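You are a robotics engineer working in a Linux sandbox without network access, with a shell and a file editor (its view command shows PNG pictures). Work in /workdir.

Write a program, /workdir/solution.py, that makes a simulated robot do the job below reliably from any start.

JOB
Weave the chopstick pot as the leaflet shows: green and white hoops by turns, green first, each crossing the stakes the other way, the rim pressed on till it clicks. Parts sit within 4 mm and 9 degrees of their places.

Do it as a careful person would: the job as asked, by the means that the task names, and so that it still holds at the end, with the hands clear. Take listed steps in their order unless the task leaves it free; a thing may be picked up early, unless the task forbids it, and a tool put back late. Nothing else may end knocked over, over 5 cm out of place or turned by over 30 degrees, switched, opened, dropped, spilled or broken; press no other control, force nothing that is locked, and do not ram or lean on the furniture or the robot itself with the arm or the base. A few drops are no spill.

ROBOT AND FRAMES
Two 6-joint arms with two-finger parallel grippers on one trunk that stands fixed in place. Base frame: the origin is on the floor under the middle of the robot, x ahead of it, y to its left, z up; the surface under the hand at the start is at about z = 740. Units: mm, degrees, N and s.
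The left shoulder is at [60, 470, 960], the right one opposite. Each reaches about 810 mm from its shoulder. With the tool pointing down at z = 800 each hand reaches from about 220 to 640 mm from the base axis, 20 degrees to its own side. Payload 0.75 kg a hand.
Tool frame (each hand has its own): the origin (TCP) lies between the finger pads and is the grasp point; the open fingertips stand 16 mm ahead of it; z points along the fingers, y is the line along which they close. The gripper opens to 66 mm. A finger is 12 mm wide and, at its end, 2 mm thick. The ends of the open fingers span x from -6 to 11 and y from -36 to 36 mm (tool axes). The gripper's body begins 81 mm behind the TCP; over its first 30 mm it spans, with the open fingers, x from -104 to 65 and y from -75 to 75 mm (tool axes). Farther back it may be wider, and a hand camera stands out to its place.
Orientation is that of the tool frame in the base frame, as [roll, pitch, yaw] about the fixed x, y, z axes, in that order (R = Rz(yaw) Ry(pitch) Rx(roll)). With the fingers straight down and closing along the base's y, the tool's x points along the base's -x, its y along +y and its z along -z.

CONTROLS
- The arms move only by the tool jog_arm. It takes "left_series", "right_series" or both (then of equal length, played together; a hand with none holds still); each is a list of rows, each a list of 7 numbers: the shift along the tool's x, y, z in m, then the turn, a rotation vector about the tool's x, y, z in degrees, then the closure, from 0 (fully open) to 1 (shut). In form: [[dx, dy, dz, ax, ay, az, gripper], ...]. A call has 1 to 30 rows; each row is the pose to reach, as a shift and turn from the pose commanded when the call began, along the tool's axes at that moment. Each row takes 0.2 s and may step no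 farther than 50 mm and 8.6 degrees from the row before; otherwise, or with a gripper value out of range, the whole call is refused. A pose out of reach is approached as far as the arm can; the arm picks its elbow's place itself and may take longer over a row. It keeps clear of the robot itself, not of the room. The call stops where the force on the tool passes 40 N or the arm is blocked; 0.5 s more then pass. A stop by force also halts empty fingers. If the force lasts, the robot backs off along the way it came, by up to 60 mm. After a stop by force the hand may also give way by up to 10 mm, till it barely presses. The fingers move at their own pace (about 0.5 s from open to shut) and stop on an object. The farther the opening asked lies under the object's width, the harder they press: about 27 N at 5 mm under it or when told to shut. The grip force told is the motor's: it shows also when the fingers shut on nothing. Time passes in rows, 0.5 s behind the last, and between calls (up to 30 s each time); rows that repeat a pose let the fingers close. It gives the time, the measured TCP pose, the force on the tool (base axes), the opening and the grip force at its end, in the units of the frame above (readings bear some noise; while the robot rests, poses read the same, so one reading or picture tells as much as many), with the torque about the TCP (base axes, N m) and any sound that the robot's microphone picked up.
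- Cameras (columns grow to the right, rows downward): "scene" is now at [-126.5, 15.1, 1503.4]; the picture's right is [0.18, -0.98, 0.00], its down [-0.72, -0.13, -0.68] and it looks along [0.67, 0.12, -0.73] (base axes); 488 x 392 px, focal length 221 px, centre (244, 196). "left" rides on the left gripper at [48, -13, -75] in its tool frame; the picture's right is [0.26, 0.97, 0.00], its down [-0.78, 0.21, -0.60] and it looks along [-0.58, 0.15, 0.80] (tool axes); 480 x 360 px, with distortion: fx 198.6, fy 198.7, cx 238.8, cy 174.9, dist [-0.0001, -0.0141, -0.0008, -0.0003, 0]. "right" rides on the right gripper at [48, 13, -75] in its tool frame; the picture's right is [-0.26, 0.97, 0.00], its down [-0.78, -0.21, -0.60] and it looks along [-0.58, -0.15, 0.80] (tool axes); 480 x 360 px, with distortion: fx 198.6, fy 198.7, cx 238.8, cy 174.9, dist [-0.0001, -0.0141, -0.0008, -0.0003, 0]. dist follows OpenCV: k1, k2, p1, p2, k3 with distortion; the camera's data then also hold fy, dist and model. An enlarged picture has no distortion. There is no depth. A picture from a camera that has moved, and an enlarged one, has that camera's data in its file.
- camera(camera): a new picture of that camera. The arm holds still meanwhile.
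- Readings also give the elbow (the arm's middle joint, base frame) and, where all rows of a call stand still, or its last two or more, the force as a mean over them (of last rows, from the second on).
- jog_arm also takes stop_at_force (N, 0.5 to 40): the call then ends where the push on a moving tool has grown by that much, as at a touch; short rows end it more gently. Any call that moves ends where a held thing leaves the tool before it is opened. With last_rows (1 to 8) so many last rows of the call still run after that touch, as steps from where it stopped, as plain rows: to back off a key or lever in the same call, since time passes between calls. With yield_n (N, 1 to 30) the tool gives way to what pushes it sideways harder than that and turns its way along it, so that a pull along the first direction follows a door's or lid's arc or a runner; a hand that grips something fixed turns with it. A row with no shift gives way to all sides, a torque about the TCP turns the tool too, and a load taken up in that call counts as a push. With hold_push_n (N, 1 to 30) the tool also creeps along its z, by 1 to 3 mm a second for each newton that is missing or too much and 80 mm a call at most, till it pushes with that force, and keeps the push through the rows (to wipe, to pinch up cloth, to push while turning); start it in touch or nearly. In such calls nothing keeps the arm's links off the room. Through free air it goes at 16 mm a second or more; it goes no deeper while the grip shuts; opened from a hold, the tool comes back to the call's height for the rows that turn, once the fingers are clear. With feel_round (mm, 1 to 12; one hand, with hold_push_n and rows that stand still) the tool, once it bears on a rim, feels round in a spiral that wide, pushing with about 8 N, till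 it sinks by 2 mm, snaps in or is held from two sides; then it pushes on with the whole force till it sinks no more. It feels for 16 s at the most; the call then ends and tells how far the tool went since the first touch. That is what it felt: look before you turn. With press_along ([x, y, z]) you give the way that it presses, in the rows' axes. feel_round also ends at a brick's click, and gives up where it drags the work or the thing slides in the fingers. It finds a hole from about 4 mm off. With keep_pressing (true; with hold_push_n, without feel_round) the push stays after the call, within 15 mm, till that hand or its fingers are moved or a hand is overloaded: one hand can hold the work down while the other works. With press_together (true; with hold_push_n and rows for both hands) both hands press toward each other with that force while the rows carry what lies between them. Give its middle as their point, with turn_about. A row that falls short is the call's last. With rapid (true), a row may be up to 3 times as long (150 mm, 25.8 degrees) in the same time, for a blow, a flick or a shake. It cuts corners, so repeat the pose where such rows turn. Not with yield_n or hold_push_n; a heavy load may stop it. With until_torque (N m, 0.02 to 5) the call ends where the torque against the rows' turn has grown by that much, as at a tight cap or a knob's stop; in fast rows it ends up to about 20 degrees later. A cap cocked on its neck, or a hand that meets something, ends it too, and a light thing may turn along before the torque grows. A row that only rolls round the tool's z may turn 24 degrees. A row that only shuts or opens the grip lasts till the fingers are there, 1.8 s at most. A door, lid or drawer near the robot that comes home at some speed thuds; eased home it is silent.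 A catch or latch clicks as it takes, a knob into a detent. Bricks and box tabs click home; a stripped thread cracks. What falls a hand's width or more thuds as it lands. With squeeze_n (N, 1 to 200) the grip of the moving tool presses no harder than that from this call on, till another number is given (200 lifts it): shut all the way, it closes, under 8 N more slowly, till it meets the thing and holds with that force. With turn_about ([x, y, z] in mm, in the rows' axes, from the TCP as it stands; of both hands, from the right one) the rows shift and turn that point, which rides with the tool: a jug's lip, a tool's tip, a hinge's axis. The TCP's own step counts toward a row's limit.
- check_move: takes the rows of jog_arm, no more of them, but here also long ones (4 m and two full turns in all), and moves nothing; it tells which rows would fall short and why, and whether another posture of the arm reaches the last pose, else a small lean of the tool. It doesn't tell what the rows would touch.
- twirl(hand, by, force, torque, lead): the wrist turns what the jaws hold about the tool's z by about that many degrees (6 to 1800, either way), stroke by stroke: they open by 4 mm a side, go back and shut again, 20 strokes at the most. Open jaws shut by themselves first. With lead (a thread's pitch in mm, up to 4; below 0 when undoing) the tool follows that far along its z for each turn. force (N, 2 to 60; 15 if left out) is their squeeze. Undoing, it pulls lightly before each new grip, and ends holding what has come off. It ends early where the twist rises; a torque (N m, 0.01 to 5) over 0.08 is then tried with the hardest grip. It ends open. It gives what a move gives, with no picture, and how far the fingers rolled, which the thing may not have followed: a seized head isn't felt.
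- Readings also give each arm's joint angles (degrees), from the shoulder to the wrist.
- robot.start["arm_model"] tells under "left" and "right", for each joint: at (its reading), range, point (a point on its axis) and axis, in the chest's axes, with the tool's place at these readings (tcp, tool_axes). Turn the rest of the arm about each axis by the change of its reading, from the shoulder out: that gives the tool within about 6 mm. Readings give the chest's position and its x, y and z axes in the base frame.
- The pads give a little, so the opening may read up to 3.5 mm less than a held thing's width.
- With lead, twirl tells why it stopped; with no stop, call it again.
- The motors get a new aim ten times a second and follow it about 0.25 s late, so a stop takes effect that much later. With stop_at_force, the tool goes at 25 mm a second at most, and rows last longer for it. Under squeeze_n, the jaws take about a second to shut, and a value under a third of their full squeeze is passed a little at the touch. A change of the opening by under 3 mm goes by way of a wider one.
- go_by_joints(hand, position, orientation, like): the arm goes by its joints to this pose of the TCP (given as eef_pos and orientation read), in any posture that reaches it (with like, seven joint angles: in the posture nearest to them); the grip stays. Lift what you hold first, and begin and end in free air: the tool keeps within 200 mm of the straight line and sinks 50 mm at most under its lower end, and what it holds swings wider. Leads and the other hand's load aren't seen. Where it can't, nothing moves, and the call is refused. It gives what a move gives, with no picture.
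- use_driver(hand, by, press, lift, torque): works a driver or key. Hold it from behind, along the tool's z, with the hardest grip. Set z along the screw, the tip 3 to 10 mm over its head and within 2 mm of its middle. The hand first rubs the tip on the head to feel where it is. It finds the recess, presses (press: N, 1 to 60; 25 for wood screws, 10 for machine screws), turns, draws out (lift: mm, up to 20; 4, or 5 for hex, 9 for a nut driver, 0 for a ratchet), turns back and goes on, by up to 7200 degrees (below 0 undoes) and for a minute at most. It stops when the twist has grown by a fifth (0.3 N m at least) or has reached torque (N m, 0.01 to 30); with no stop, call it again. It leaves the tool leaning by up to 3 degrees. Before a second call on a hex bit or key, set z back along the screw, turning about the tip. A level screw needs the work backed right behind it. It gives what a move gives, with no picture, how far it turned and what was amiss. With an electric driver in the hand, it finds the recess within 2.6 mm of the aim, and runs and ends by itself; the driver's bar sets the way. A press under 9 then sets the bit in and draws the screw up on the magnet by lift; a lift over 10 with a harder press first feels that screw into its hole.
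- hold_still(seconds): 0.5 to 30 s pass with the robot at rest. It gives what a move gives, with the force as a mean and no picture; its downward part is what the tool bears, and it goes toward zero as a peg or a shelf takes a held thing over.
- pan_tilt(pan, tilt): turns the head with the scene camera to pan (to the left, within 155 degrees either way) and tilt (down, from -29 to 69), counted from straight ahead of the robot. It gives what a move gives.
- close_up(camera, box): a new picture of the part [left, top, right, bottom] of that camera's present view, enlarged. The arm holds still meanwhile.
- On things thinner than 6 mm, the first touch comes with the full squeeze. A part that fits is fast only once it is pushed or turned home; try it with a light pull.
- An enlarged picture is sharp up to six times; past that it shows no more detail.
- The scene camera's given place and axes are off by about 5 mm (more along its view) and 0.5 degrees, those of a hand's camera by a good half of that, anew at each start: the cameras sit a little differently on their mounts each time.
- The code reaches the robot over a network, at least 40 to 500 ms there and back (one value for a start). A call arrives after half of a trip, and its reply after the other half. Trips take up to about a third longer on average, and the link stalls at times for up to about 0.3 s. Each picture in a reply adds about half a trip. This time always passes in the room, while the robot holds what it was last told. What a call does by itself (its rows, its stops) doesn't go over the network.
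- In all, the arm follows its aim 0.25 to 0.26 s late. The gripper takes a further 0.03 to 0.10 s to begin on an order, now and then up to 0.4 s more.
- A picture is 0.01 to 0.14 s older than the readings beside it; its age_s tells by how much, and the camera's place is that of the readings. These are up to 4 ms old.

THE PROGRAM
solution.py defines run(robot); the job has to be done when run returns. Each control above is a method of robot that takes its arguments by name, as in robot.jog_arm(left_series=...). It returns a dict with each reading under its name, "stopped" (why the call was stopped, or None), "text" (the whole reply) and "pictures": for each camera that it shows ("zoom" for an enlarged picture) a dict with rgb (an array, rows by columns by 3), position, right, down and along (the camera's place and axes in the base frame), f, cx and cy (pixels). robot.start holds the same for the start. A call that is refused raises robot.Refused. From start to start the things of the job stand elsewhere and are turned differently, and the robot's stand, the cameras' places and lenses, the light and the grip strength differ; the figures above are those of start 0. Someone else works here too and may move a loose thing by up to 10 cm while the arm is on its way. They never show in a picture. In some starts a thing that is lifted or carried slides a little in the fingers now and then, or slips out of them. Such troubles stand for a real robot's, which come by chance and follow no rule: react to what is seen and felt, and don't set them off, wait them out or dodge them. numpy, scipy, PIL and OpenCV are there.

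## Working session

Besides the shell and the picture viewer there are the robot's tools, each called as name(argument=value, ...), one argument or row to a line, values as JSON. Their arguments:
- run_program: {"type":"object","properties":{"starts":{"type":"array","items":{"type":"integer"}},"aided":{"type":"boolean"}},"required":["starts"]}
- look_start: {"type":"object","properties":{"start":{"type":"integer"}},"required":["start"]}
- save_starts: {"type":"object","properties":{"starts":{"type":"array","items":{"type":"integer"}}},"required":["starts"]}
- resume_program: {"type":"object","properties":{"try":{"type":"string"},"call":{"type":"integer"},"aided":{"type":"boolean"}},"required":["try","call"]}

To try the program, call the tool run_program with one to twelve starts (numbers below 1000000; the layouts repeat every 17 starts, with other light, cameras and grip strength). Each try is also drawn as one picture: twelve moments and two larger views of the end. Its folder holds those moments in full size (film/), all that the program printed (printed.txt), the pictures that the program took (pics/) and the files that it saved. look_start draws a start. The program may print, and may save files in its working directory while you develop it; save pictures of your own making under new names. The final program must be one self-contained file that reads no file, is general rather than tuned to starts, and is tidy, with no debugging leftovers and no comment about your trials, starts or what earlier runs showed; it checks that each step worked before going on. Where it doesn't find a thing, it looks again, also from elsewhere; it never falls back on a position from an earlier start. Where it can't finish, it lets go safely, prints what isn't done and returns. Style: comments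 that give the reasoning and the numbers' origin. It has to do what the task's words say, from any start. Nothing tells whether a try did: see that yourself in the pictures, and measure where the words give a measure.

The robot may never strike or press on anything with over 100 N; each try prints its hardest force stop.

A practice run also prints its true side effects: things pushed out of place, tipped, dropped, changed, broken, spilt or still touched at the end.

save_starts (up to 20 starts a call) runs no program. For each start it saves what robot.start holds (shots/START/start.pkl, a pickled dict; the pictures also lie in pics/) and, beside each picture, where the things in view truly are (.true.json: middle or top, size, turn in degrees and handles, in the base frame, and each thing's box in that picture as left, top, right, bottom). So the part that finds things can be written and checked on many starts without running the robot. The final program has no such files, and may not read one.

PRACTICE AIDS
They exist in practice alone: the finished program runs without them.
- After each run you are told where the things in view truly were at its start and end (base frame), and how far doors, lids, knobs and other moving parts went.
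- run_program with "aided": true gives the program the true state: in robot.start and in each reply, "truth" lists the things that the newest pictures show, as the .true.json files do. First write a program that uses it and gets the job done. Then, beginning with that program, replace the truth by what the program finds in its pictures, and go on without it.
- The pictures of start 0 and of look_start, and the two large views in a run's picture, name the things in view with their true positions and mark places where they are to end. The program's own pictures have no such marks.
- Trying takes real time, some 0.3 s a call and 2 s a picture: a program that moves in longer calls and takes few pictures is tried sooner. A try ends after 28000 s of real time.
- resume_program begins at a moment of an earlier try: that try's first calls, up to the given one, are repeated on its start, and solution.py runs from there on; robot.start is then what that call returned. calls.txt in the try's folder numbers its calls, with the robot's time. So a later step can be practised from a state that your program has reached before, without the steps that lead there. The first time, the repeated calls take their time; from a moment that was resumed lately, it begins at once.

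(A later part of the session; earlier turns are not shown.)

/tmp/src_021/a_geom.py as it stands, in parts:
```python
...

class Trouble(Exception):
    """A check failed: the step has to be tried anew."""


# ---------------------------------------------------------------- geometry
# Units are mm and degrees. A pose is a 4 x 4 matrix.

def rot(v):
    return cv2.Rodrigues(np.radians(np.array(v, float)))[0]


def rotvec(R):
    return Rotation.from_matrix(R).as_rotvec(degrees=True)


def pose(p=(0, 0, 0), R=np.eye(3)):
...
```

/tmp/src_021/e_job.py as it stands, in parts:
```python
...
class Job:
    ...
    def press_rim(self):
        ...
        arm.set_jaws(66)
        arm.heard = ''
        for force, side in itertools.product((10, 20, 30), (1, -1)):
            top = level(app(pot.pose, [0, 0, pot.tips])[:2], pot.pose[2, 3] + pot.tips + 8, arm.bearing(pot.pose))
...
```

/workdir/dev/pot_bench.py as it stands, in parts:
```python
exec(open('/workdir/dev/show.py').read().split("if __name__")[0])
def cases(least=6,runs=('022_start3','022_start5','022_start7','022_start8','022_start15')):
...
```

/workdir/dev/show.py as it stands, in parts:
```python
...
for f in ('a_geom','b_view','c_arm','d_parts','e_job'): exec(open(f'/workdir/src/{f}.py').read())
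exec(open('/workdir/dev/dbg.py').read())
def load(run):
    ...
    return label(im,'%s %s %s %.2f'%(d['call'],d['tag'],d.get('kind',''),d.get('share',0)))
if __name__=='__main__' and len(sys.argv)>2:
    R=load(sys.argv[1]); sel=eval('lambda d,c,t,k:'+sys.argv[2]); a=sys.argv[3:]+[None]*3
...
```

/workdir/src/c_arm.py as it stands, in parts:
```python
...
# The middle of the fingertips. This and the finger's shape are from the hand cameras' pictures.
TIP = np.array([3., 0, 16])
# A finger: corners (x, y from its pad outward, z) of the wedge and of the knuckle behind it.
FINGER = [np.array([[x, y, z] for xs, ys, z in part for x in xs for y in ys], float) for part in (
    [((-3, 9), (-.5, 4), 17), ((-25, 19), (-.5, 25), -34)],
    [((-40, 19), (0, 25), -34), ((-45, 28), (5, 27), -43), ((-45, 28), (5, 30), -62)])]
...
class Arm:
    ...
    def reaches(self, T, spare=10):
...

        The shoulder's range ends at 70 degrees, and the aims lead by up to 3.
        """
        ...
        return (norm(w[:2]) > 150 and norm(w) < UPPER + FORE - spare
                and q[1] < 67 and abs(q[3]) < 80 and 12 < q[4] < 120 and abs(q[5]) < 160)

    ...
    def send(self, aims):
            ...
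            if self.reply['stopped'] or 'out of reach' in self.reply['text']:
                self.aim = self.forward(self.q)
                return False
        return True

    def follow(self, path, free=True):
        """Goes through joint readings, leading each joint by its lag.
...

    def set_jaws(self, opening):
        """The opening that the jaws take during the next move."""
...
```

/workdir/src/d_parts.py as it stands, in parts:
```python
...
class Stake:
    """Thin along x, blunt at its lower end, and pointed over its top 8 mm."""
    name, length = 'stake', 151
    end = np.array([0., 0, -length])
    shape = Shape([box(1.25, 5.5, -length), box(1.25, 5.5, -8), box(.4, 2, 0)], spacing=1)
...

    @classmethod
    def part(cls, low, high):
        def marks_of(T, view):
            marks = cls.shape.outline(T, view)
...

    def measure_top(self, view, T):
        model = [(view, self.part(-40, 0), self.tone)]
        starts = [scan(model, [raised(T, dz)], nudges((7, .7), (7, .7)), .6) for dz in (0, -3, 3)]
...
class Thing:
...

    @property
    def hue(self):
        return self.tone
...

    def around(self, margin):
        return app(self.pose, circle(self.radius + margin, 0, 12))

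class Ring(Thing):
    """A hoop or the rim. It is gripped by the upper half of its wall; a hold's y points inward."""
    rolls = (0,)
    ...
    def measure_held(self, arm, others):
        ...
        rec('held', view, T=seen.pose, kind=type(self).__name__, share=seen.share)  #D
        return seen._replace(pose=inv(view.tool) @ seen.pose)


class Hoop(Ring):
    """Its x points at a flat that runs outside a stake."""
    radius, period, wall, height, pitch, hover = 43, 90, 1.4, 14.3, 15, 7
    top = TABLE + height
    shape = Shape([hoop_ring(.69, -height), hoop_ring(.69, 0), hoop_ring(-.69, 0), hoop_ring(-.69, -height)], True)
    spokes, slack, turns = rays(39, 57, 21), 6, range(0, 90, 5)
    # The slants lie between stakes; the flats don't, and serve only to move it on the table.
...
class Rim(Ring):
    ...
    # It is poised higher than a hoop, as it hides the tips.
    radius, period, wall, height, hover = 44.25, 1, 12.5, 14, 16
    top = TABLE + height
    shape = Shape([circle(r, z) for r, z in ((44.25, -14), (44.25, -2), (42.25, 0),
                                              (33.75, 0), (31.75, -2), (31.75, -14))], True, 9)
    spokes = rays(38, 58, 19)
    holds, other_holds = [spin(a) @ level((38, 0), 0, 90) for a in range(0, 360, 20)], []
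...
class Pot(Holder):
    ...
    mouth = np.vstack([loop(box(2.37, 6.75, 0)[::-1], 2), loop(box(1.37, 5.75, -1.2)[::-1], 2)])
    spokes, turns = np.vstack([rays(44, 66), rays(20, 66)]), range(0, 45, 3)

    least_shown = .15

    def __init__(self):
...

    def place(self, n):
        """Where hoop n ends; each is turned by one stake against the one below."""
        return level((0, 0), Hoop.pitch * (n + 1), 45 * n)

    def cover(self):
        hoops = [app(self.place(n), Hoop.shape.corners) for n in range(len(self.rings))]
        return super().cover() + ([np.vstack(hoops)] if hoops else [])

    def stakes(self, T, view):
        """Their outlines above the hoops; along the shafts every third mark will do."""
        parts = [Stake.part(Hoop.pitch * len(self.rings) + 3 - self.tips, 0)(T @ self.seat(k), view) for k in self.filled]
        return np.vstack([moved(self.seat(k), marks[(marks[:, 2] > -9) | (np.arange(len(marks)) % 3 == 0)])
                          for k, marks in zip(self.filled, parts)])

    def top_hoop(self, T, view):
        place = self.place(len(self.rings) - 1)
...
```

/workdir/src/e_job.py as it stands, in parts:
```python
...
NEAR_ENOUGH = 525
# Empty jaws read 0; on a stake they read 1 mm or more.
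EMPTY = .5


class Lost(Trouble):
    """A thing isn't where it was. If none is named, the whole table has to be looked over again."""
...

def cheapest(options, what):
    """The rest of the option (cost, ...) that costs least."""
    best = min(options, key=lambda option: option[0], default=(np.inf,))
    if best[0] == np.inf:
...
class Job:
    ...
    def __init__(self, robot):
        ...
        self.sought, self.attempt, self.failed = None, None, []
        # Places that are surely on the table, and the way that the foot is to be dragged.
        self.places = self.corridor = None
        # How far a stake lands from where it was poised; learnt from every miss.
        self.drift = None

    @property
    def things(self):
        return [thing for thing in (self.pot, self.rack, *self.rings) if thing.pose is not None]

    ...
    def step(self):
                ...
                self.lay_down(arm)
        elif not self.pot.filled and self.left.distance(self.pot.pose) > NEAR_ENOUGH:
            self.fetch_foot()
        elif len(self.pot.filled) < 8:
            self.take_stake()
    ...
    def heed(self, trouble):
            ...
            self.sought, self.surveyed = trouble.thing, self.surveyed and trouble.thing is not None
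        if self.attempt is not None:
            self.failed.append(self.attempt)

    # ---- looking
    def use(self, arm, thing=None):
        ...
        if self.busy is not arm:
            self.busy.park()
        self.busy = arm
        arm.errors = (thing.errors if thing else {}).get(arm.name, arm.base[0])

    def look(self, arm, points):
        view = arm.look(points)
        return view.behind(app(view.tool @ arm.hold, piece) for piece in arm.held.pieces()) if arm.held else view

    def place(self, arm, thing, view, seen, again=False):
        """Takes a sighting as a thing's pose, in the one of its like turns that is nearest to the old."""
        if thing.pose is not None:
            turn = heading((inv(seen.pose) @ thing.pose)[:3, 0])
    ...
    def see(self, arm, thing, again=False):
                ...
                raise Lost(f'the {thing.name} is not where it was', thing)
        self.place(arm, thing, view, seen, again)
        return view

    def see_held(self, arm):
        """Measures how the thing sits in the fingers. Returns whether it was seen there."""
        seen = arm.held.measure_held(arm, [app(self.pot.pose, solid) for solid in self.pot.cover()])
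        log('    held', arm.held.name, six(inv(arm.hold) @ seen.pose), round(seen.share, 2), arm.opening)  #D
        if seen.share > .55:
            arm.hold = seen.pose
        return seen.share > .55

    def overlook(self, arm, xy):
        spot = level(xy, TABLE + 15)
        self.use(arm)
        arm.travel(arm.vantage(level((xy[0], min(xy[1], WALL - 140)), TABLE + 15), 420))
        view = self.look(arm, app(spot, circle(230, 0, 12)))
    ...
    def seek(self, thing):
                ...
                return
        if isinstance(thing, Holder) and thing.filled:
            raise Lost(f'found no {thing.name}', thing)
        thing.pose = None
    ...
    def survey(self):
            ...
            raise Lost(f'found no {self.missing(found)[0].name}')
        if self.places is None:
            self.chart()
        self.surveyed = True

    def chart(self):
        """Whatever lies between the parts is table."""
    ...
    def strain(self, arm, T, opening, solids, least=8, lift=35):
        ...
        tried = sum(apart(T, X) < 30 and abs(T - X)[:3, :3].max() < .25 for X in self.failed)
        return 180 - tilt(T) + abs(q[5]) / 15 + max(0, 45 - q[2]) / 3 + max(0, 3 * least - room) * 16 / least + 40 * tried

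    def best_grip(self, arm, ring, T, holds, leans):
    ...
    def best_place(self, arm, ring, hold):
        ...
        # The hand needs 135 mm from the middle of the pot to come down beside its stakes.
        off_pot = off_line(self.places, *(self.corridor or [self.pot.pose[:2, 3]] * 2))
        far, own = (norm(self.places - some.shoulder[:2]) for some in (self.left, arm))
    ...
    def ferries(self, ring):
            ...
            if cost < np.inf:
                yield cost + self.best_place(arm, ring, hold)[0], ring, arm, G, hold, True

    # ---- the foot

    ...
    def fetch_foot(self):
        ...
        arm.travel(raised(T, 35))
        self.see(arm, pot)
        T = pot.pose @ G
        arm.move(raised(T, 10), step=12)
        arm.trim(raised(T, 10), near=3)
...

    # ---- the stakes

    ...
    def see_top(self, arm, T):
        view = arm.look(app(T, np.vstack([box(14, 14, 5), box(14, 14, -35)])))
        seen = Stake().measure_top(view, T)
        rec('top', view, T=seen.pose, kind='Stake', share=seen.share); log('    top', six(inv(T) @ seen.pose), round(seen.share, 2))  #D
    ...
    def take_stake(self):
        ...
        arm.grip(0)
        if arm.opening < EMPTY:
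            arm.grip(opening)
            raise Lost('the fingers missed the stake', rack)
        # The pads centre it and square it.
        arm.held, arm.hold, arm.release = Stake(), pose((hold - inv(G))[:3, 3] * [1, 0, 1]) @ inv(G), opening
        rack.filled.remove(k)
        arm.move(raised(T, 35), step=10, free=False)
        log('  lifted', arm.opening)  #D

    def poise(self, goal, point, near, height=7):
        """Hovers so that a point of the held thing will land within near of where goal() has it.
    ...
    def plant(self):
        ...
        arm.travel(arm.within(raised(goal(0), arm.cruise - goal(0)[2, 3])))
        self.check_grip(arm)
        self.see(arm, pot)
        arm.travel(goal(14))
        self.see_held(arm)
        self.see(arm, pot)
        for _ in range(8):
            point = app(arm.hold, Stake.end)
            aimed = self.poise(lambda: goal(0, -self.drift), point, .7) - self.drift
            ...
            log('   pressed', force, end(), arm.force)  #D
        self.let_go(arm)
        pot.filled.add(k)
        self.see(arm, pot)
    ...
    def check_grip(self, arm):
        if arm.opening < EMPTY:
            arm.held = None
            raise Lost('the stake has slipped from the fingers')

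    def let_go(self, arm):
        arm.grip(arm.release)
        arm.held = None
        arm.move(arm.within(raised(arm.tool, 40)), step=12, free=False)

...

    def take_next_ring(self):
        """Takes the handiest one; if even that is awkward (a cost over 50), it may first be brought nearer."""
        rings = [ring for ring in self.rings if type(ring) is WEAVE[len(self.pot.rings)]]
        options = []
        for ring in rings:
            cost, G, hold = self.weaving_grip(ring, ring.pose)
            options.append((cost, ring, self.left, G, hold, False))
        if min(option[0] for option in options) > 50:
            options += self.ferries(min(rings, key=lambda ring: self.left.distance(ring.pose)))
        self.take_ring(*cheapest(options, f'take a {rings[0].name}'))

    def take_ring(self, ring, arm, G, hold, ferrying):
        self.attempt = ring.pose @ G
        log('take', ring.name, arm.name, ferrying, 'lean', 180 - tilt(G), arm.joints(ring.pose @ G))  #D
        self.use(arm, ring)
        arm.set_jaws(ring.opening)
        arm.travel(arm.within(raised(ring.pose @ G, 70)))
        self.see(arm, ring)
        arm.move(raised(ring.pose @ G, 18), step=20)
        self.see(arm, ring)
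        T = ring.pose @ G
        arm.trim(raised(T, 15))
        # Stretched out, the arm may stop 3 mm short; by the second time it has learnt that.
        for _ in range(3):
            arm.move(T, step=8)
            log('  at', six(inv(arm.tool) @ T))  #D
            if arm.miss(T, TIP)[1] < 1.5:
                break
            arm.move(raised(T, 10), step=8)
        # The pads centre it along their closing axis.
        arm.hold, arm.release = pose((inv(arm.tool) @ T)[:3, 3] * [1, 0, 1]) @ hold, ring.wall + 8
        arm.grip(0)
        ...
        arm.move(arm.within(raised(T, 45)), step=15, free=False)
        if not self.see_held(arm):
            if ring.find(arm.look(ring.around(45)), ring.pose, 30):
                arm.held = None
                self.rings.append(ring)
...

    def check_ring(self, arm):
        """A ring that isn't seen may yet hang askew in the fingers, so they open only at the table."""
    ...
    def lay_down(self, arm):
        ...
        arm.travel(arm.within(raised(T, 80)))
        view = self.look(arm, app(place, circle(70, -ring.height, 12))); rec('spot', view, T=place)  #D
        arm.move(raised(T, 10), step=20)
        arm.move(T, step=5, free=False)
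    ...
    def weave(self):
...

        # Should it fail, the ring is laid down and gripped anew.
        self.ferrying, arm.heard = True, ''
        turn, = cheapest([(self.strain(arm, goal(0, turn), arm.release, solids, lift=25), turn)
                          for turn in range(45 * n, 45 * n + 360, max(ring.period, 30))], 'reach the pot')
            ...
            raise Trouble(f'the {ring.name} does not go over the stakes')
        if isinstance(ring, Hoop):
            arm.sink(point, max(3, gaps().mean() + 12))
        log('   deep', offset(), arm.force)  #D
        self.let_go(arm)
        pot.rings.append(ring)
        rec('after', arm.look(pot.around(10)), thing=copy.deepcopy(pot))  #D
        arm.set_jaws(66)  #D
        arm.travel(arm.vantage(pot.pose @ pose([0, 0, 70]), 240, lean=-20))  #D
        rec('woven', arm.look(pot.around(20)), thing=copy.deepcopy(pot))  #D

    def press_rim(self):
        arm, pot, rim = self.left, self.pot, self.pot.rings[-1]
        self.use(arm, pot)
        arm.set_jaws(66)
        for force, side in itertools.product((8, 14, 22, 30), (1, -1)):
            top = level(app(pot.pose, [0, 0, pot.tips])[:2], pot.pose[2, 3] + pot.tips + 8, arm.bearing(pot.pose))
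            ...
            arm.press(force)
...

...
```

```bash
cd /workdir && cat > /tmp/e1.py <<'EOF'
exec(open('/tmp/ed.py').read())
sub(G,'''class Trouble(Exception):
    """A check failed: the step has to be tried anew."""
''','''class Trouble(Exception):
    """A check failed: the step has to be tried anew."""


class Slip(Trouble):
    """The fingers no longer hold what they took."""


class Lost(Trouble):
    """A thing isn't where it was. If none is named, the whole table has to be looked over again."""

    def __init__(self, message, thing=None):
        super().__init__(message)
        self.thing = thing
''')
between(E,'class Lost(Trouble):','def cheapest','')
sub(A,'''TIP = np.array([3., 0, 16])
''','''TIP = np.array([3., 0, 16])
# Their corner on the camera's side, which touches first when the hand leans out.
HEEL = np.array([7.9, 0, 16])
''')
sub(A,"The shoulder's range ends at 70 degrees, and the aims lead by up to 3.","The shoulder's range ends at 81 degrees (its reading counts 11 less), and the aims lead by up to 3.")
sub(A,"q[1] < 67","q[1] < 78")
sub(A,'''                self.aim = self.forward(self.q)
                return False
''','''                self.aim = self.forward(self.q)
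                if self.held and 'left the tool' in self.reply['text']:
                    raise Slip(f'the {self.held.name} has slipped from the fingers')
                return False
''')
sub(A,'''    def set_jaws(self, opening):''','''    def touch(self, T, force):
        """Sets the fingertips down from 10 mm above a pose, and presses with a force."""
        self.move(raised(T, 10), step=12)
        self.trim(raised(T, 10), near=1.5)
        self.move(raised(T, -2), step=4, free=False)
        self.press(force)

    def set_jaws(self, opening):''')

# parts
sub(D,'''    name, length = 'stake', 151
''','''    # Empty jaws read 0; on a stake they read 1 mm or more.
    name, length, least_opening = 'stake', 151, .5
''')
sub(D,'''    @classmethod
    def part(cls, low, high):''','''    def __init__(self, slot):
        self.slot = slot

    @classmethod
    def part(cls, low, high):''')
sub(D,'''    def measure_top(self, view, T):
        model = [(view, self.part(-40, 0), self.tone)]''','''    @classmethod
    def measure_top(cls, view, T):
        model = [(view, cls.part(-40, 0), cls.tone)]''')
between(D,'''    """A hoop or the rim. It is gripped''','''    @property
    def opening''','''    """A hoop or the rim. The fingertips go bite deep down its wall; a hold's y points inward."""
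    rolls = (0,)

    def grips(self, holds, lean):
        """(risk, tool on the ring, ring in the tool once the jaws have shut). A rolled hand may squeeze it out."""
        # The fingertips' lower corner stays 3 mm off the table.
        depth = min(self.bite, self.height - 3 - abs(lean) / 10)
        return [(abs(lean) / 2 + roll ** 2 / 10, grip_at(hold, depth - roll / 26, turn, lean, roll),
                 inv(grip_at(hold, depth, turn, lean)))
                for hold in holds for turn in (0, 180) for roll in self.rolls if np.hypot(lean, roll) < 42]

''')
sub(D,'''        return seen._replace(pose=inv(view.tool) @ seen.pose)
''','''        # One that has been left on the table is seen as well, but below the fingertips.
        between = (inv(seen.pose) @ tips)[2, 3] < 0
        return seen._replace(pose=inv(view.tool) @ seen.pose, share=seen.share * between)
''')
sub(D,'''    radius, period, wall, height, pitch, hover = 43, 90, 1.4, 14.3, 15, 7
''','''    radius, period, wall, height, pitch, hover = 43, 90, 1.4, 14.3, 15, 7
    # Its wall is too thin to show in the jaws' reading.
    bite, least_opening = 7, -np.inf
''')
sub(D,'''    radius, period, wall, height, hover = 44.25, 1, 12.5, 14, 16
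''','''    radius, period, wall, height, hover = 44.25, 1, 12.5, 14, 16
    bite, least_opening = 11, 8
    # To drag it: (how far ahead of its middle, opening) that set both fingertips on its wall.
    touches = [(27, 50)]
''')
sub(D,'''    spokes, turns = np.vstack([rays(44, 66), rays(20, 66)]), range(0, 45, 3)

    least_shown = .15
''','''    spokes, turns, least_shown = np.vstack([rays(44, 66), rays(20, 66)]), range(0, 45, 3), .15
    # To drag it: (how far ahead of its middle, opening) that set both fingertips inside the slots.
    touches = [(10, 30), (25, 30)]
''')
between(D,'''    def place(self, n):''','''    def stakes(self''','''    def place(self, n):
        """Where ring n ends; each hoop is turned by one stake against the one below."""
        return level((0, 0), Hoop.pitch * (n + 1), 45 * n)

    @property
    def last_place(self):
        return self.place(len(self.rings) - 1)

    def cover(self):
        rings = [app(self.place(n), ring.shape.corners) for n, ring in enumerate(self.rings)]
        return super().cover() + ([np.vstack(rings)] if rings else [])

''')
between(D,'''    def top_hoop(self''','''    def around(self, margin):
        heights''','''    def top_ring(self, T, view):
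        return moved(self.last_place, self.rings[-1].shape.outline(T @ self.last_place, view))

    def upper(self, view, least):
        """The model of the stakes till the rim hides them, and of the top ring if there are at least so many."""
        model = [(view, self.stakes, Stake.tone)] if len(self.rings) < 9 else []
        return model + ([(view, self.top_ring, self.rings[-1].tone)] if len(self.rings) >= least else [])

    def model(self, view, T=None):
        """Once all stakes stand, it is they that matter. A hoop has play on them, so it counts only when they are short."""
        return super().model(view, T) + (self.upper(view, 8) if len(self.filled) == 8 else [])

    def guesses(self, view, near, half):
        """Stakes and hoops hide the foot from the quick search, so then every place is tried."""
        if not self.filled:
            return super().guesses(view, near, half)
        model = self.upper(view, 1) + ([] if self.rings else super().model(view))
        T = scan(model, near @ nudges((half + 13, 27), (half + 13, 27)), nudges((12, 3), (12, 3)), 2)
        return [scan(model, [T @ spin(turn) for turn in range(-18, 19, 3)], nudges((6, 2), (6, 2)), 1.5)]

    def measure_hoop(self, view):
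        """Sighting of the last hoop, sought only within the play that it has in its place."""
        model = self.rings[-1].model(view.behind(app(self.pose, stake) for stake in super().cover()))
        starts = [self.pose @ self.last_place @ spin(turn) for turn in (0, -2, 2)]
        seen = fit(model, scan(model, starts, nudges((2.4, .6), (2.4, .6), (2, 1)), .7), (1, 1, 1, 1, 1, 2), (6, 4, 3, 2, 2))
        rec('hoop', model[0][0], T=seen.pose, kind=type(self.rings[-1]).__name__, share=seen.share); log('    hoop', len(self.rings), six(inv(starts[0]) @ seen.pose), round(seen.share, 2))  #D
        return seen

''')

# job
between(E,'# Empty jaws read 0','\n\ndef cheapest','')
sub(E,'''        self.drift = None

''','''        self.drift = None
        # Where round the pot the last hoop was let go, till it is seen in its place; the hoops that never were.
        self.loose, self.unseen = None, []

''')
sub(E,'''        elif not self.pot.filled and self.left.distance(self.pot.pose) > NEAR_ENOUGH:
            self.fetch_foot()
''','''        elif self.loose is not None:
            self.settle()
        elif not self.pot.filled and self.left.distance(self.pot.pose) > NEAR_ENOUGH:
            self.fetch_foot()
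''')
sub(E,'''        if self.attempt is not None:
            self.failed.append(self.attempt)
''','''        if isinstance(trouble, Slip):
            arm = self.busy
            thing, arm.held = arm.held, None
            if isinstance(thing, Ring):
                thing.pose, self.sought = thing.level(arm.tool @ arm.hold), thing
                self.rings.append(thing)
            elif apart(arm.tool @ arm.hold, self.rack.pose @ self.rack.seat(thing.slot)) < 15:
                self.rack.filled.add(thing.slot)
        if self.attempt is not None:
            self.failed.append(self.attempt)
''')
sub(E,'''        self.place(arm, thing, view, seen, again)
        return view
''','''        self.place(arm, thing, view, seen, again)
        view.pose = arm.camera(view.q, arm.errors)
        return view

    def confirm(self, measure, least):
        """Whether a part is seen in its place on the pot, from where the hand is or else from two other sides."""
        arm, pot = self.left, self.pot
        for turn in (None, 0, 50):
            if turn is not None:
                arm.set_jaws(66)
                arm.travel(arm.vantage(raised(pot.pose, 70), 240, turn, lean=-20))
            if measure(self.see(arm, pot)).share > least:
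                return True
        return False
''')
sub(E,'''        if self.places is None:
            self.chart()
''','''        if self.places is None:
            self.chart()
            # Seen from afar, the rack may have been placed some slots off.
            self.sought = self.rack
''')
sub(E,'''        return 180 - tilt(T) + abs(q[5]) / 15 + max(0, 45 - q[2]) / 3 + max(0, 3 * least - room) * 16 / least + 40 * tried
''','''        stretch = max(0, 45 - q[2]) / 3 + 2 * max(0, q[1] - 65)
        return 180 - tilt(T) + abs(q[5]) / 15 + stretch + max(0, 3 * least - room) * 16 / least + 40 * tried
''')
sub(E,'''                yield cost + self.best_place(arm, ring, hold)[0], ring, arm, G, hold, True
''','''                yield cost + self.best_place(arm, ring, hold)[0], self.take_ring, ring, arm, G, hold, True
''')
between(E,'''    # ---- the foot''','''    # ---- the stakes''','''    def check_reach(self, arm, T):
        """The two arms place a thing up to 4 cm apart, so a plan holds only once this arm has seen it."""
        if not arm.reaches(T, spare=4):
            raise Trouble(f'the {arm.name} arm does not reach as planned')

    # ---- dragging

    def drag_goals(self, thing):
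        """(cost, goal, rings in the way) for drawing a thing straight toward the left arm, the best first.

        A goal that is still too far is only a first stage.
        """
        start, now = thing.pose[:2, 3], self.left.distance(thing.pose)
        holders = [holder for holder in (self.pot, self.rack) if holder is not thing]
        rings = [ring for ring in self.rings if ring is not thing]
        options = []
        for goal, distance in zip(self.places, norm(self.places - self.left.shoulder[:2])):
            path = np.linspace(start, goal, 16)
            # Beside the pot's stakes the hand needs 15 mm more.
            room = np.array([holder.room(path) - thing.radius for holder in holders])
            ends = all(end > 25 + 15 * (holder is self.pot) for holder, end in zip(holders, room[:, -1]))
            if 415 < distance < max(505, now - 50) and ends and all(room.min(1) > np.minimum(12, room[:, 0] - 1)):
                rooms = [ring.room(path) - thing.radius for ring in rings]
                blockers = [ring for ring, room in zip(rings, rooms) if room.min() < min(10, room[0] - 1) or room[-1] < 30]
                tight = sum(max(0, 50 - room[-1]) for room in rooms if room[-1] >= 30)
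                short = (distance > 505) * (400 + 3 * (distance - 505))
                options.append((150 * len(blockers) + norm(goal - start) + 2 * tight + short, goal, blockers))
        return sorted(options, key=lambda option: option[0])

    def plan_drag(self, thing, arm):
        """(cost, goal, the hand's pose on the thing, opening, rings in the way) for the best goal that the hand gets to."""
        solids = np.vstack([holder.solid() for holder in (self.pot, self.rack) if holder is not thing])
        start = thing.pose[:2, 3]
        # Pressing ahead of the middle, so that it trails and doesn't slew.
        hands = [(grip_at(level(start, thing.top, arm.bearing(thing.pose) + turn) @ pose([ahead, 0, 0]), 0, 0, lean)
                  @ pose(TIP - HEEL), opening)
                 for ahead, opening in thing.touches for turn in range(-60, 61, 20) for lean in range(0, -46, -5)]
        hands = [hand for hand in hands if self.strain(arm, *hand, solids) < np.inf]
        for _, goal, blockers in self.drag_goals(thing):
            shifts = [pose([*(goal - start) * t, 0]) for t in (1, .75, .5, .25, 0)]
            costs = [(max(self.strain(arm, shift @ T, opening, solids) for shift in shifts), goal, T, opening, blockers)
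                     for T, opening in hands if arm.reaches(shifts[0] @ T)]
            best = min(costs, key=lambda option: option[0], default=(np.inf,))
            if best[0] < np.inf:
                return best
        return np.inf, None, None, None, []

    def drag(self, thing, arm, goal, T, opening):
        """The fingertips press on a thing's top with 10 N and draw it along."""
        G, self.attempt = inv(thing.pose) @ T, T
        log('drag', thing.name, arm.name, thing.pose[:2, 3], goal, 'lean', 180 - tilt(T))  #D
        self.use(arm, thing)
        arm.set_jaws(opening)
        arm.travel(arm.within(raised(T, 35)))
        self.see(arm, thing)
        self.check_reach(arm, raised(thing.pose @ G, 18))
        arm.move(raised(thing.pose @ G, 18), step=12)
        self.see(arm, thing)
        arm.touch(thing.pose @ G, 10)
        start, shift = arm.tool, np.r_[goal - thing.pose[:2, 3], 0]
        log('  touch', six(inv(thing.pose @ G) @ start), arm.force)  #D
        path = [arm.joints(arm.within(pose(shift * t) @ start)) for t in np.linspace(0, 1, int(norm(shift) / 8) + 2)[1:]]
        arm.follow([q + arm.load(10, q) for q in path], free=False)
        log('  dragged', six(inv(pose(shift) @ thing.pose @ G) @ arm.tool), arm.force)  #D
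        old, thing.errors = thing.pose, {}
        thing.pose = thing.level(pose((arm.tool - start)[:3, 3]) @ old)
        arm.move(arm.within(raised(arm.tool, 35)), step=12, free=False)
        self.seek(thing)
        if apart(thing.pose, old) < norm(shift) / 3:
            raise Trouble(f'the {thing.name} has not come along')

    def fetch_foot(self):
        """The foot is too wide to grip, so it is dragged, once the hoops are out of its way."""
        goal, T, opening, blockers = cheapest([self.plan_drag(self.pot, self.left)], 'bring the foot within reach')
        self.corridor = (self.pot.pose[:2, 3], goal) if blockers else None
        if blockers:
            act, *details = cheapest(self.ferries(blockers[0]), f'move a {blockers[0].name}')
            return act(*details)
        self.drag(self.pot, self.left, goal, T, opening)

''')
sub(E,"seen = Stake().measure_top(view, T)","seen = Stake.measure_top(view, T)")
sub(E,"if arm.opening < EMPTY:\n            arm.grip(opening)","if arm.opening < Stake.least_opening:\n            arm.grip(opening)")
sub(E,"= Stake(), pose(","= Stake(k), pose(")
sub(E,'''        log('  lifted', arm.opening)  #D
''','''        log('  lifted', arm.opening)  #D
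        self.check_grip(arm)
''')
between(E,'''        self.let_go(arm)
        pot.filled.add(k)''','''    def let_go''','''        if end()[2] > -15:
            raise Trouble('the stake does not go home')
        self.let_go(arm)
        pot.filled.add(k)
        if not self.confirm(lambda view: self.see_top(arm, pot.pose @ pot.seat(k)), .5):
            pot.filled.remove(k)
            raise Trouble('the stake does not stand in its slot')

    def check_grip(self, arm):
        if arm.opening < arm.held.least_opening:
            raise Slip(f'the {arm.held.name} is not in the fingers')

''')
between(E,'''    def take_next_ring''','''        # Stretched out, the arm''','''    def take_next_ring(self):
        """Takes the handiest one; if even that is awkward (a cost over 50), it may first be brought nearer."""
        rings = [ring for ring in self.rings if type(ring) is WEAVE[len(self.pot.rings)]]
        options = []
        for ring in rings:
            cost, G, hold = self.weaving_grip(ring, ring.pose)
            options.append((cost, self.take_ring, ring, self.left, G, hold, False))
        if min(option[0] for option in options) > 50:
            ring = min(rings, key=lambda ring: self.left.distance(ring.pose))
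            options += self.ferries(ring)
            # The rim's wall is wide enough to press on; dragging it counts as much as a plain ferry.
            for arm in self.arms if isinstance(ring, Rim) else ():
                cost, goal, T, opening, _ = self.plan_drag(ring, arm)
                options.append((cost + 60, self.drag, ring, arm, goal, T, opening))
        log('  options', [round(option[0], 0) for option in options])  #D
        act, *details = cheapest(options, f'take a {rings[0].name}')
        act(*details)

    def take_ring(self, ring, arm, G, hold, ferrying):
        self.attempt = ring.pose @ G
        log('take', ring.name, arm.name, ferrying, 'lean', 180 - tilt(G), arm.joints(ring.pose @ G))  #D
        self.use(arm, ring)
        arm.set_jaws(ring.opening)
        arm.travel(arm.within(raised(ring.pose @ G, 70)))
        self.see(arm, ring)
        self.check_reach(arm, ring.pose @ G)
        arm.move(raised(ring.pose @ G, ring.bite + 11), step=20)
        self.see(arm, ring)
        T = ring.pose @ G
        arm.trim(raised(T, ring.bite + 8))
''')
between(E,'''        if not self.see_held(arm):
            if ring.find(''','''    def check_ring''','''        self.check_grip(arm)
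        if not self.see_held(arm):
            if ring.find(arm.look(ring.around(45)), ring.pose, 30):
                raise Slip(f'the fingers missed the {ring.name}')
            self.check_ring(arm)

''')
sub(E,'''        if not self.see_held(arm):
            self.ferrying = True
''','''        self.check_grip(arm)
        if not self.see_held(arm):
            self.ferrying = True
''')
sub(E,'''        view = self.look(arm, app(place, circle(70, -ring.height, 12))); rec('spot', view, T=place)  #D
''','')
sub(E,'''                self.see(arm, pot)
                seen = self.see_held(arm)
                log('   seen\'''','''                # The rim now hides too much of the pot to see it by.
                if isinstance(ring, Hoop):
                    self.see(arm, pot)
                seen = self.see_held(arm)
                log('   seen\'''')
between(E,'''        if isinstance(ring, Hoop):
            arm.sink(point, max(3''','''    # ---- the end''','''        if isinstance(ring, Hoop):
            arm.sink(point, max(3, gaps().mean() + 12))
            self.loose = heading(app(inv(pot.pose) @ arm.tool, TIP))
        log('   deep', offset(), arm.force)  #D
        pot.rings.append(ring)
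        self.let_go(arm)

    def settle(self):
        """A hoop slides down to its place by itself. If it has jammed askew, it is tamped, first where it was held."""
        pot, gap = self.pot, 22.5 + self.loose - self.loose % 45
        self.use(self.left, pot)
        for turn in (None, 0, 90, -90, 180):
            if turn is not None:
                self.tamp(gap + turn)
            # In its place two thirds of its outline are found, or more; askew, a half at most.
            if self.confirm(pot.measure_hoop, .6):
                break
        else:
            # It can't have left the stakes, and the next ring may yet bring it down.
            self.unseen.append(len(pot.rings))
        self.loose = None

    def tamp(self, gap):
        """Lowers the shut fingertips between two stakes. They fit in there by 15 mm, and stop short of a hoop in its place."""
        arm, pot = self.left, self.pot
        hold = spin(gap) @ pose([38, 0, max(pot.tips - 15, pot.last_place[2, 3] + 2)])
        G = min((grip_at(hold, 0, turn, 0) for turn in (0, 180)), key=lambda G: abs(arm.joints(pot.pose @ G)[5]))
        log('tamp', gap, arm.joints(pot.pose @ G))  #D
        if arm.reaches(raised(pot.pose @ G, 45)):
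            arm.set_jaws(0)
            arm.travel(raised(pot.pose @ G, 45))
            self.see(arm, pot)
            arm.move(raised(pot.pose @ G, 28), step=12)
            arm.trim(raised(pot.pose @ G, 28))
            arm.move(pot.pose @ G, step=5, free=False)
            log('  tamped', six(inv(pot.pose @ G) @ arm.tool), arm.force)  #D
            arm.move(raised(pot.pose @ G, 45), step=12, free=False)

    def see_rim(self, T):
        """Sighting of the rim on the pot, from about the pose T."""
        view = self.left.look(app(T, circle(55, 0)))
        seen = self.pot.rings[-1].measure(view, T)
        rec('rim', view, T=seen.pose, kind='Rim', share=seen.share); log('  rim', six(inv(T) @ seen.pose), seen.share)  #D
        return seen

    def press_rim(self):
        """Presses across the rim with the open fingertips, in the middle and to either side, harder by steps, till it clicks."""
        arm, pot = self.left, self.pot
        self.use(arm, pot)
        # Till it clicks it sits 3 mm above its place.
        if not self.confirm(lambda view: self.see_rim(raised(pot.pose @ pot.last_place, 3)), .5):
            pot.rings.pop()
            raise Lost('the rim is not on the pot')
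        top = upright(raised(pot.pose @ pot.last_place, 3))

        def hand(ahead):
            touch = level(top[:2, 3], top[2, 3], arm.bearing(top)) @ pose([ahead, 0, 0])
            poses = [grip_at(touch, 0, 0, lean) for lean in range(0, -31, -5)]
            return next((T for T in poses if arm.reaches(raised(T, 25))), poses[-1])

        arm.set_jaws(66)
        arm.travel(raised(hand(0), 25))
        for force, ahead in itertools.product((10, 16, 22), (0, 12, -12)):
            seen = self.see_rim(top)
            if seen.share < .5 or tilt(seen.pose) > 12:
                raise Lost('the rim is not where it was', pot)
            if self.clicked:
                break
            top[:3, 3] = seen.pose[:3, 3]
            arm.touch(hand(ahead), force)
            log('  press', force, ahead, six(inv(hand(ahead)) @ arm.tool), arm.force, arm.heard[-20:])  #D
            arm.move(raised(hand(ahead), 25), step=8, free=False)
        if not self.clicked:
            raise Trouble('the rim has not clicked')
        for turn in (0, 60):  #D
            arm.travel(arm.vantage(pot.pose @ pose([0, 0, 70]), 260, turn, lean=-35))  #D
            rec('woven', arm.look(pot.around(20)), thing=copy.deepcopy(pot))  #D
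        self.done = True

    @property
    def clicked(self):
        return any(sound in self.left.heard for sound in ('click', 'snap'))

''')
between(E,'def run(robot):',None,'''def run(robot):
    job = Job(robot)  #F
    job = make(robot)  #D
    # Since the last part went on: the steps taken, and those that failed.
    steps = troubles = 0
    while not job.done and steps < 60 and troubles < 8:
        progress = job.progress
        try:
            checkpoint(job)  #D
            job.step()
        except (Trouble, robot.Refused) as trouble:
            log('TROUBLE', trouble)  #D
            print(f'Trying again: {trouble}.')
            job.heed(trouble)
            troubles += 1
        steps += 1
        if job.progress > max(progress, job.most):
            job.most, job.failed = job.progress, []
            steps = troubles = 0
    try:
        job.finish()
    except (Trouble, robot.Refused) as trouble:
        print(f'The hands are not clear: {trouble}.')
    print(job.report())
''')
sub(E,'''        progress = job.progress
        try:''','''        try:''')
sub(E,'''        if job.progress > max(progress, job.most):
            job.most, job.failed = job.progress, []
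            steps = troubles = 0
''','''        if job.progress > most:
            most, job.failed = job.progress, []
            steps = troubles = 0
''')
sub(E,'''    # Since the last part went on: the steps taken, and those that failed.
    steps = troubles = 0
''','''    # The most parts that have been on the pot; the steps taken since then, and those that failed.
    most = steps = troubles = 0
''')
sub(E,'''        self.busy.park()


def run''','''        self.busy.park()

    def report(self):
        doubts = ''.join(f' Hoop {n} was not seen in its place.' for n in self.unseen)
        if self.done:
            return 'The pot is woven, and its rim has clicked.' + doubts
        stakes, hoops = 8 - len(self.pot.filled), max(0, 8 - len(self.pot.rings))
        return f'Not done: {stakes} stakes and {hoops} hoops are missing, and the rim is not pressed on.' + doubts


def run''')
EOF
python3 /tmp/e1.py && ./build.sh && echo ok
```

```text
ok
```

```bash
cd /workdir && cat > /tmp/e2.py <<'EOF'
exec(open('/tmp/ed.py').read())
sub(E,'''        arm.grip(arm.release)
        arm.held = None
''','''        arm.held = None
        arm.grip(arm.release)
''')
between(E,'''            thing, arm.held = arm.held, None
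''','''        if self.attempt is not None:''','''            thing, T, arm.held = arm.held, arm.tool @ arm.hold, None
            if isinstance(thing, Stake):
                if apart(T, self.rack.pose @ self.rack.seat(thing.slot)) < 15:
                    self.rack.filled.add(thing.slot)
            elif apart(T, self.pot.pose) < 10 and not self.ferrying:
                self.count_on(thing)
            else:
                thing.pose, self.sought = thing.level(T), thing
                self.rings.append(thing)
''')
sub(E,'''            self.loose = heading(app(inv(pot.pose) @ arm.tool, TIP))
        log('   deep', offset(), arm.force)  #D
        pot.rings.append(ring)
        self.let_go(arm)
''','''        log('   deep', offset(), arm.force)  #D
        self.count_on(ring)
        self.let_go(arm)

    def count_on(self, ring):
        self.pot.rings.append(ring)
        if isinstance(ring, Hoop):
            self.loose = heading(app(inv(self.pot.pose) @ self.left.tool, TIP))
''')
sub(E,'''        # Should it fail, the ring is laid down and gripped anew.
        self.ferrying, arm.heard = True, ''
''','''        self.weaving, arm.heard = True, ''
''')
sub(E,'''        self.weaving, arm.heard = True, ''
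''','''        arm.heard = ''
''')
sub(E,'''        if isinstance(trouble, Slip):
''','''        if isinstance(trouble, Slip):
''')
sub(E,'''        if self.attempt is not None:
            self.failed.append(self.attempt)
''','''        if self.attempt is not None:
            self.failed.append(self.attempt)
        # A ring that is still in the fingers is laid down, and gripped anew.
        self.ferrying = True
''')
sub(E,'''        self.check_grip(arm)
        if not self.see_held(arm):
            self.ferrying = True
''','''        self.check_grip(arm)
        if not self.see_held(arm):
''')
between(E,'''                break
        else:
            # It can't have left''','''    def tamp''','''                self.loose = None
                return
        ring, self.loose = pot.rings[-1], None
        ring.pose = pot.pose
        try:
            self.seek(ring)
            self.rings.append(pot.rings.pop())
        except Lost:
            # It hasn't fallen off, so the next ring may yet bring it down.
            self.unseen.append(len(pot.rings))

''')
sub(E,'''        if isinstance(thing, Holder) and thing.filled:
''','''        if thing is self.pot and len(thing.rings) == len(WEAVE):
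            # It was sought by its rim, which may have come off.
            thing.rings.pop()
            self.surveyed = False
        if isinstance(thing, Holder) and thing.filled:
''')
between(E,'''        # Till it clicks it sits 3 mm above''','''        top = upright(''','''        # Till it clicks it sits 3 mm above its place.
''')
sub(E,"off_pot = off_line(self.places, *(self.corridor or [self.pot.pose[:2, 3]] * 2))","off_pot = off_line(self.places, self.pot.pose[:2, 3], self.pot.pose[:2, 3] if self.pot.filled else self.goal)")
sub(E,'''        goal, T, opening, blockers = cheapest([self.plan_drag(self.pot, self.left)], 'bring the foot within reach')
        self.corridor = (self.pot.pose[:2, 3], goal) if blockers else None
''','''        self.goal, T, opening, blockers = cheapest([self.plan_drag(self.pot, self.left)], 'bring the foot within reach')
''')
sub(E,"self.drag(self.pot, self.left, goal, T, opening)","self.drag(self.pot, self.left, self.goal, T, opening)")
sub(E,'''        # Places that are surely on the table, and the way that the foot is to be dragged.
        self.places = self.corridor = None
''','''        # Places that are surely on the table, and the one that the foot is to be dragged to.
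        self.places = self.goal = None
''')
between(E,'''    def see_rim(self, T):''','''    def press_rim''','')
sub(E,'''            seen = self.see_rim(top)
''','''            view = arm.look(app(top, circle(55, 0)))
            seen = pot.rings[-1].measure(view, top)
            rec('rim', view, T=seen.pose, kind='Rim', share=seen.share); log('  rim', six(inv(top) @ seen.pose), seen.share)  #D
''')
EOF
python3 /tmp/e2.py && ./build.sh && cat > dev/plan_test.py <<'EOF'
exec(open('/workdir/dev/show.py').read().split("if __name__")[0])
import pickle
sys.path.insert(0,'/workdir/dev'); from layouts import things
RIMS=pickle.load(open('/workdir/dev/rims.pkl','rb')); RIMS[11]=np.array([645,-50.])
class Fake: pass
def setup(s,seed=0):
    rng=np.random.default_rng(seed+s*100); r=Fake(); r.start=pickle.load(open(f'/workdir/shots/{s}/start.pkl','rb'))
    J=Job(r); th=things(s); st=np.array([t['centre'] for t in th if 'stake' in t['name']])
    f=[t for t in th if 'foot' in t['name']][0]; J.pot.pose=level(f['centre'],766,f['yaw']+rng.uniform(0,45))
    J.rack.pose=level(st.mean(0),770,heading(st[-1]-st[0]))
    hs=sorted([t for t in th if 'hoop' in t['name']],key=lambda t:-t['centre'][1])
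    for i,t in enumerate(hs):
        h=(Green if i<4 else White)(); h.pose=level(t['centre'],h.top,rng.uniform(0,90)); J.rings.append(h)
    h=Rim(); h.pose=level(RIMS[s],h.top); J.rings.append(h)
    mid=np.mean([t['centre'][:2] for t in hs[4:]],0)
    while 1:
        p=mid+rng.uniform([-20,-200],[200,100])
        if all(t.room(p)>62 for t in J.things) and norm(p-J.right.shoulder[:2])<600: break
    h=White(); h.pose=level(p,h.top,rng.uniform(0,90)); J.rings.append(h)
    if seed:
        for t in J.things: t.pose[:2,3]+=rng.normal(0,4,2)
    J.chart(); return J,rng
def simulate(s,seed=0,shove=None):
    t0=time.time(); J,rng=setup(s,seed); out=[]; L=J.left
    if shove:
        t=[t for t in J.things if t.name==shove][0]
        while 1:
            p=t.pose[:2,3]+85*way(rng.uniform(0,360))[:2]
            if all(o.room(p)>t.radius+5 for o in J.things if o is not t): break
        t.pose[:2,3]=p; out.append('shoved to %.0f %.0f'%tuple(p))
    def take_ring(ring,arm,G,hold,ferrying=False):
        J.rings.remove(ring); lean='%d/%d'%(round(180-tilt(hold)),round(180-tilt(G)))
        if ferrying:
            c,T=J.best_place(arm,ring,hold); ring.pose=T; J.rings.append(ring); out.append(f'{ring.name[0]}{arm.name[0].upper()}{lean}>{L.distance(T):.0f}')
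        else:
            n=len(J.pot.rings); c=min(J.strain(arm,J.pot.pose@level((0,0),143,t)@inv(hold),10,J.solids(J.pot),lift=25) for t in range(45*n,45*n+360,max(ring.period,30)))
            J.pot.rings.append(ring); out.append(f'[{ring.name[0]}{lean}]' if c<40 else f'[{ring.name[0]}{lean}:{c:.0f}]')
    def drag(thing,arm,goal,T,opening):
        out.append(f'drag-{thing.name[0]}{arm.name[0].upper()}{norm(goal-thing.pose[:2,3]):.0f}/{180-tilt(T):.0f}>{norm(goal-L.shoulder[:2]):.0f}'); thing.pose[:2,3]=goal
    J.take_ring=take_ring; J.drag=drag
    try:
        for i in range(12):
            if L.distance(J.pot.pose)>NEAR_ENOUGH: J.fetch_foot()
        out.append('pot%.0f'%L.distance(J.pot.pose))
        while J.rack.filled:
            k,G,o=J.best_stake(); c,j,turn=J.best_slot(inv(G),o); J.rack.filled.remove(k); J.pot.filled.add(j)
            out.append(f'{j}'+('w' if o>10 else '')+(f'/{180-tilt(G):.0f}' if tilt(G)<179 else ''))
        for i in range(30):
            if len(J.pot.rings)==9: break
            J.take_next_ring()
    except Trouble as e: out.append('FAIL '+str(e))
    print(s,' '.join(out).replace('0/0',''),'%.0fs'%(time.time()-t0),flush=True)
if __name__=='__main__':
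    for s in (eval(sys.argv[1]) if len(sys.argv)>1 else range(17)): simulate(s,int(sys.argv[2]) if len(sys.argv)>2 else 0,sys.argv[3] if len(sys.argv)>3 else None)
EOF
(python3 dev/plan_test.py "range(0,17,2)" > /tmp/p0.txt 2>&1 & python3 dev/plan_test.py "range(1,17,2)" > /tmp/p1.txt 2>&1; wait); cat /tmp/p0.txt /tmp/p1.txt | sort -n
```

```text
0 drag-fL47/0>505 pot505 5 4 6 3 7 2 0 1 [g] [w0/10] [g] wR>546 [w] [g] wR>546 [w] [g] wR>546 [w] drag-rR106/35>590 [r15/15] 38s
1 drag-fL99/5>495 pot495 5 6 4 7 3 0 2 1 [g] [w0/18] [g] wR>603 [w] [g] wR>603 [w8/13] [g0/18] wR>603 [w] drag-rR197/30>591 [r15/15] 43s
2 drag-fL92/0>500 pot500 2 3 1 4 0 5 7 6 [g] [w8/8] [g] wR>580 [w15/15] [g] wR>580 [w15/15] [g] wR>580 [w15/15] rR12/12>567 [r8/8] 58s
3 pot481 7 6 0 5 1 4 2 3 [g] [w] [g] [w8/8] [g] wR>537 [w] [g] wR>537 [w] [r15/15] 35s
4 pot473 7 0 6 1 5 2 4 3 [g] [w] [g] wR>587 [w8/8] [g] wR>587 [w] [g] wR>587 [w8/8] drag-rR136/10>575 [r8/8] 38s
5 gL>411 drag-fL170/15>502 pot502 0 1 7 2 6 3 5/9 4/18 [g] [w] [g] wR>533 [w] [g] wR>533 [w] [g] wR>533 [w] rR30/30>533 [r] 45s
6 drag-fL128/5>494 pot494 3 4 2 5 1 6 0 7/9 [g] [w15/15] [g] wR>551 [w] [g] wR>551 [w] [g] wR>540 [w] rR12/12>540 [r] 40s
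7 pot523 0 1 7 2 6 3 5 4 [g] wR>546 [w] [g] wR>546 [w] [g] wR>546 [w] [g] wR>546 [w] drag-rR199/30>575 [r] 48s
8 pot458 3 4 2 5 1 6 0 7 [g] [w] [g] [w] [g] wR>527 [w] [g8/8] wR>527 [w] rR>527 [r] 38s
9 gL>397 drag-fL158/20>498 pot498 1 0 2 7 3 6/9 4w/24 5w/24 [g] [w15/23] [g] wR>582 [w8/8] [g] wR12/12>582 [w15/15] [g] wR12/12>582 [w15/15] drag-rR197/25>582 [r15/15] 46s
10 drag-fL33/0>505 pot505 4 5 3 6 2 7 1 0 [g] [w15/18] [g] [w15/15] [g] wR>551 [w] [g] wR>551 [w] rL22/22>321 [r] 28s
11 gL>569 FAIL no way to move a green hoop 6s
12 drag-fL146/20>496 pot496 6 7 5 0 4 1 3 2w/24 [g] [w8/13] [g] wR>626 [w0/10] [g] wR>626 [w0/10] [g] wR>626 [w8/8] drag-rR151/20>623 [r15/15] 41s
13 drag-fL125/10>496 pot496 1 2 0 3 7 4 6 5 [g] [w15/15] [g] wR>587 wL>353 [w] [g] wR>587 [w8/8] [g] wR>587 wL>321 [w] drag-rR243/15>587 [r15/15] 64s
14 drag-fL54/0>495 pot495 5 6 4 7 3 0 2 1 [g] [w15/15] [g] wR>583 [w8/8] [g] wR>583 [w8/8] [g] wR>583 [w] drag-rR195/10>583 [r8/8] 40s
15 pot482 3 4 2 5 1 6 0 7 [g] [w] [g] [w0/10] [g] wR>536 [w] [g15/15] wR>536 [w] rR>536 [r] 33s
16 pot491 7 0 6 1 5 2 4 3 [g] [w] [g] [w] [g] wR>532 [w] [g] wR>532 [w] drag-rL190/30>495 [r] 35s
```

```bash
cd /workdir && cat > /tmp/t.py <<'EOF'
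exec(open('/workdir/dev/plan_test.py').read().split("if __name__=='__main__':\n    for s in (eval")[0])
ims=[]
for s in (11,12,9,5,1,13):
    J,_=setup(s); r=pickle.load(open(f'/workdir/shots/{s}/start.pkl','rb')); v=View(r['pictures']['scene'])
    k=3; im=cv2.resize(v.rgb,None,fx=k,fy=k,interpolation=cv2.INTER_CUBIC)
    hull=cv2.convexHull(np.float32([t.pose[:2,3] for t in J.things]))[:,0]
    for off,col in ((0,(255,255,0)),(80,(0,255,255))):
        pts=np.array([p+off*way(a)[:2] for p in hull for a in range(0,360,15)],np.float32); h=cv2.convexHull(pts)[:,0]
        uv=(v.pixel(np.c_[h,np.full(len(h),740)])+.5)*k-.5
        cv2.polylines(im,[uv.astype(np.int32)],True,col,1,cv2.LINE_AA)
    c=((v.pixel(np.r_[hull.mean(0),740])+.5)*k).astype(int)
    ims.append(label(im[max(0,c[1]-200):c[1]+260,max(0,c[0]-400):c[0]+400].copy(),s))
save(tile(ims,2))
J,_=setup(11)
print([(t.name,t.pose[:2,3].round()) for t in J.things])
for c,g,b in J.drag_goals(J.pot)[:400:20]: print(round(c),g,len(b),round(norm(g-J.left.shoulder[:2])))
r=J.plan_drag(J.pot,J.left); print(r[0],r[1],180-tilt(r[2]),[b.pose[:2,3] for b in r[4]])
EOF
python3 /tmp/t.py
```

```text
[('foot', array([655., 114.])), ('rack', array([367.,  18.])), ('green hoop', array([387., 368.])), ('green hoop', array([576., 336.])), ('green hoop', array([385., 220.])), ('green hoop', array([506., 199.])), ('white hoop', array([506., -66.])), ('white hoop', array([ 484., -177.])), ('white hoop', array([ 398., -299.])), ('rim', array([645., -50.])), ('white hoop', array([ 645., -378.]))]
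491 [480. 190.] 2 505
529 [510. 280.] 2 488
567 [525. 340.] 2 483
724 [450. 280.] 3 434
827 [510. 175.] 1 538
864 [495.  70.] 0 591
900 [510. 115.] 1 573
920 [525. 115.] 1 585
941 [540. 115.] 1 597
969 [555. 280.] 2 530
1007 [600. 130.] 1 638
1079 [600. 265.] 2 578
47.15458779566271 [480. 190.] 35.0 [array([385., 220.]), array([506., 199.])]
```

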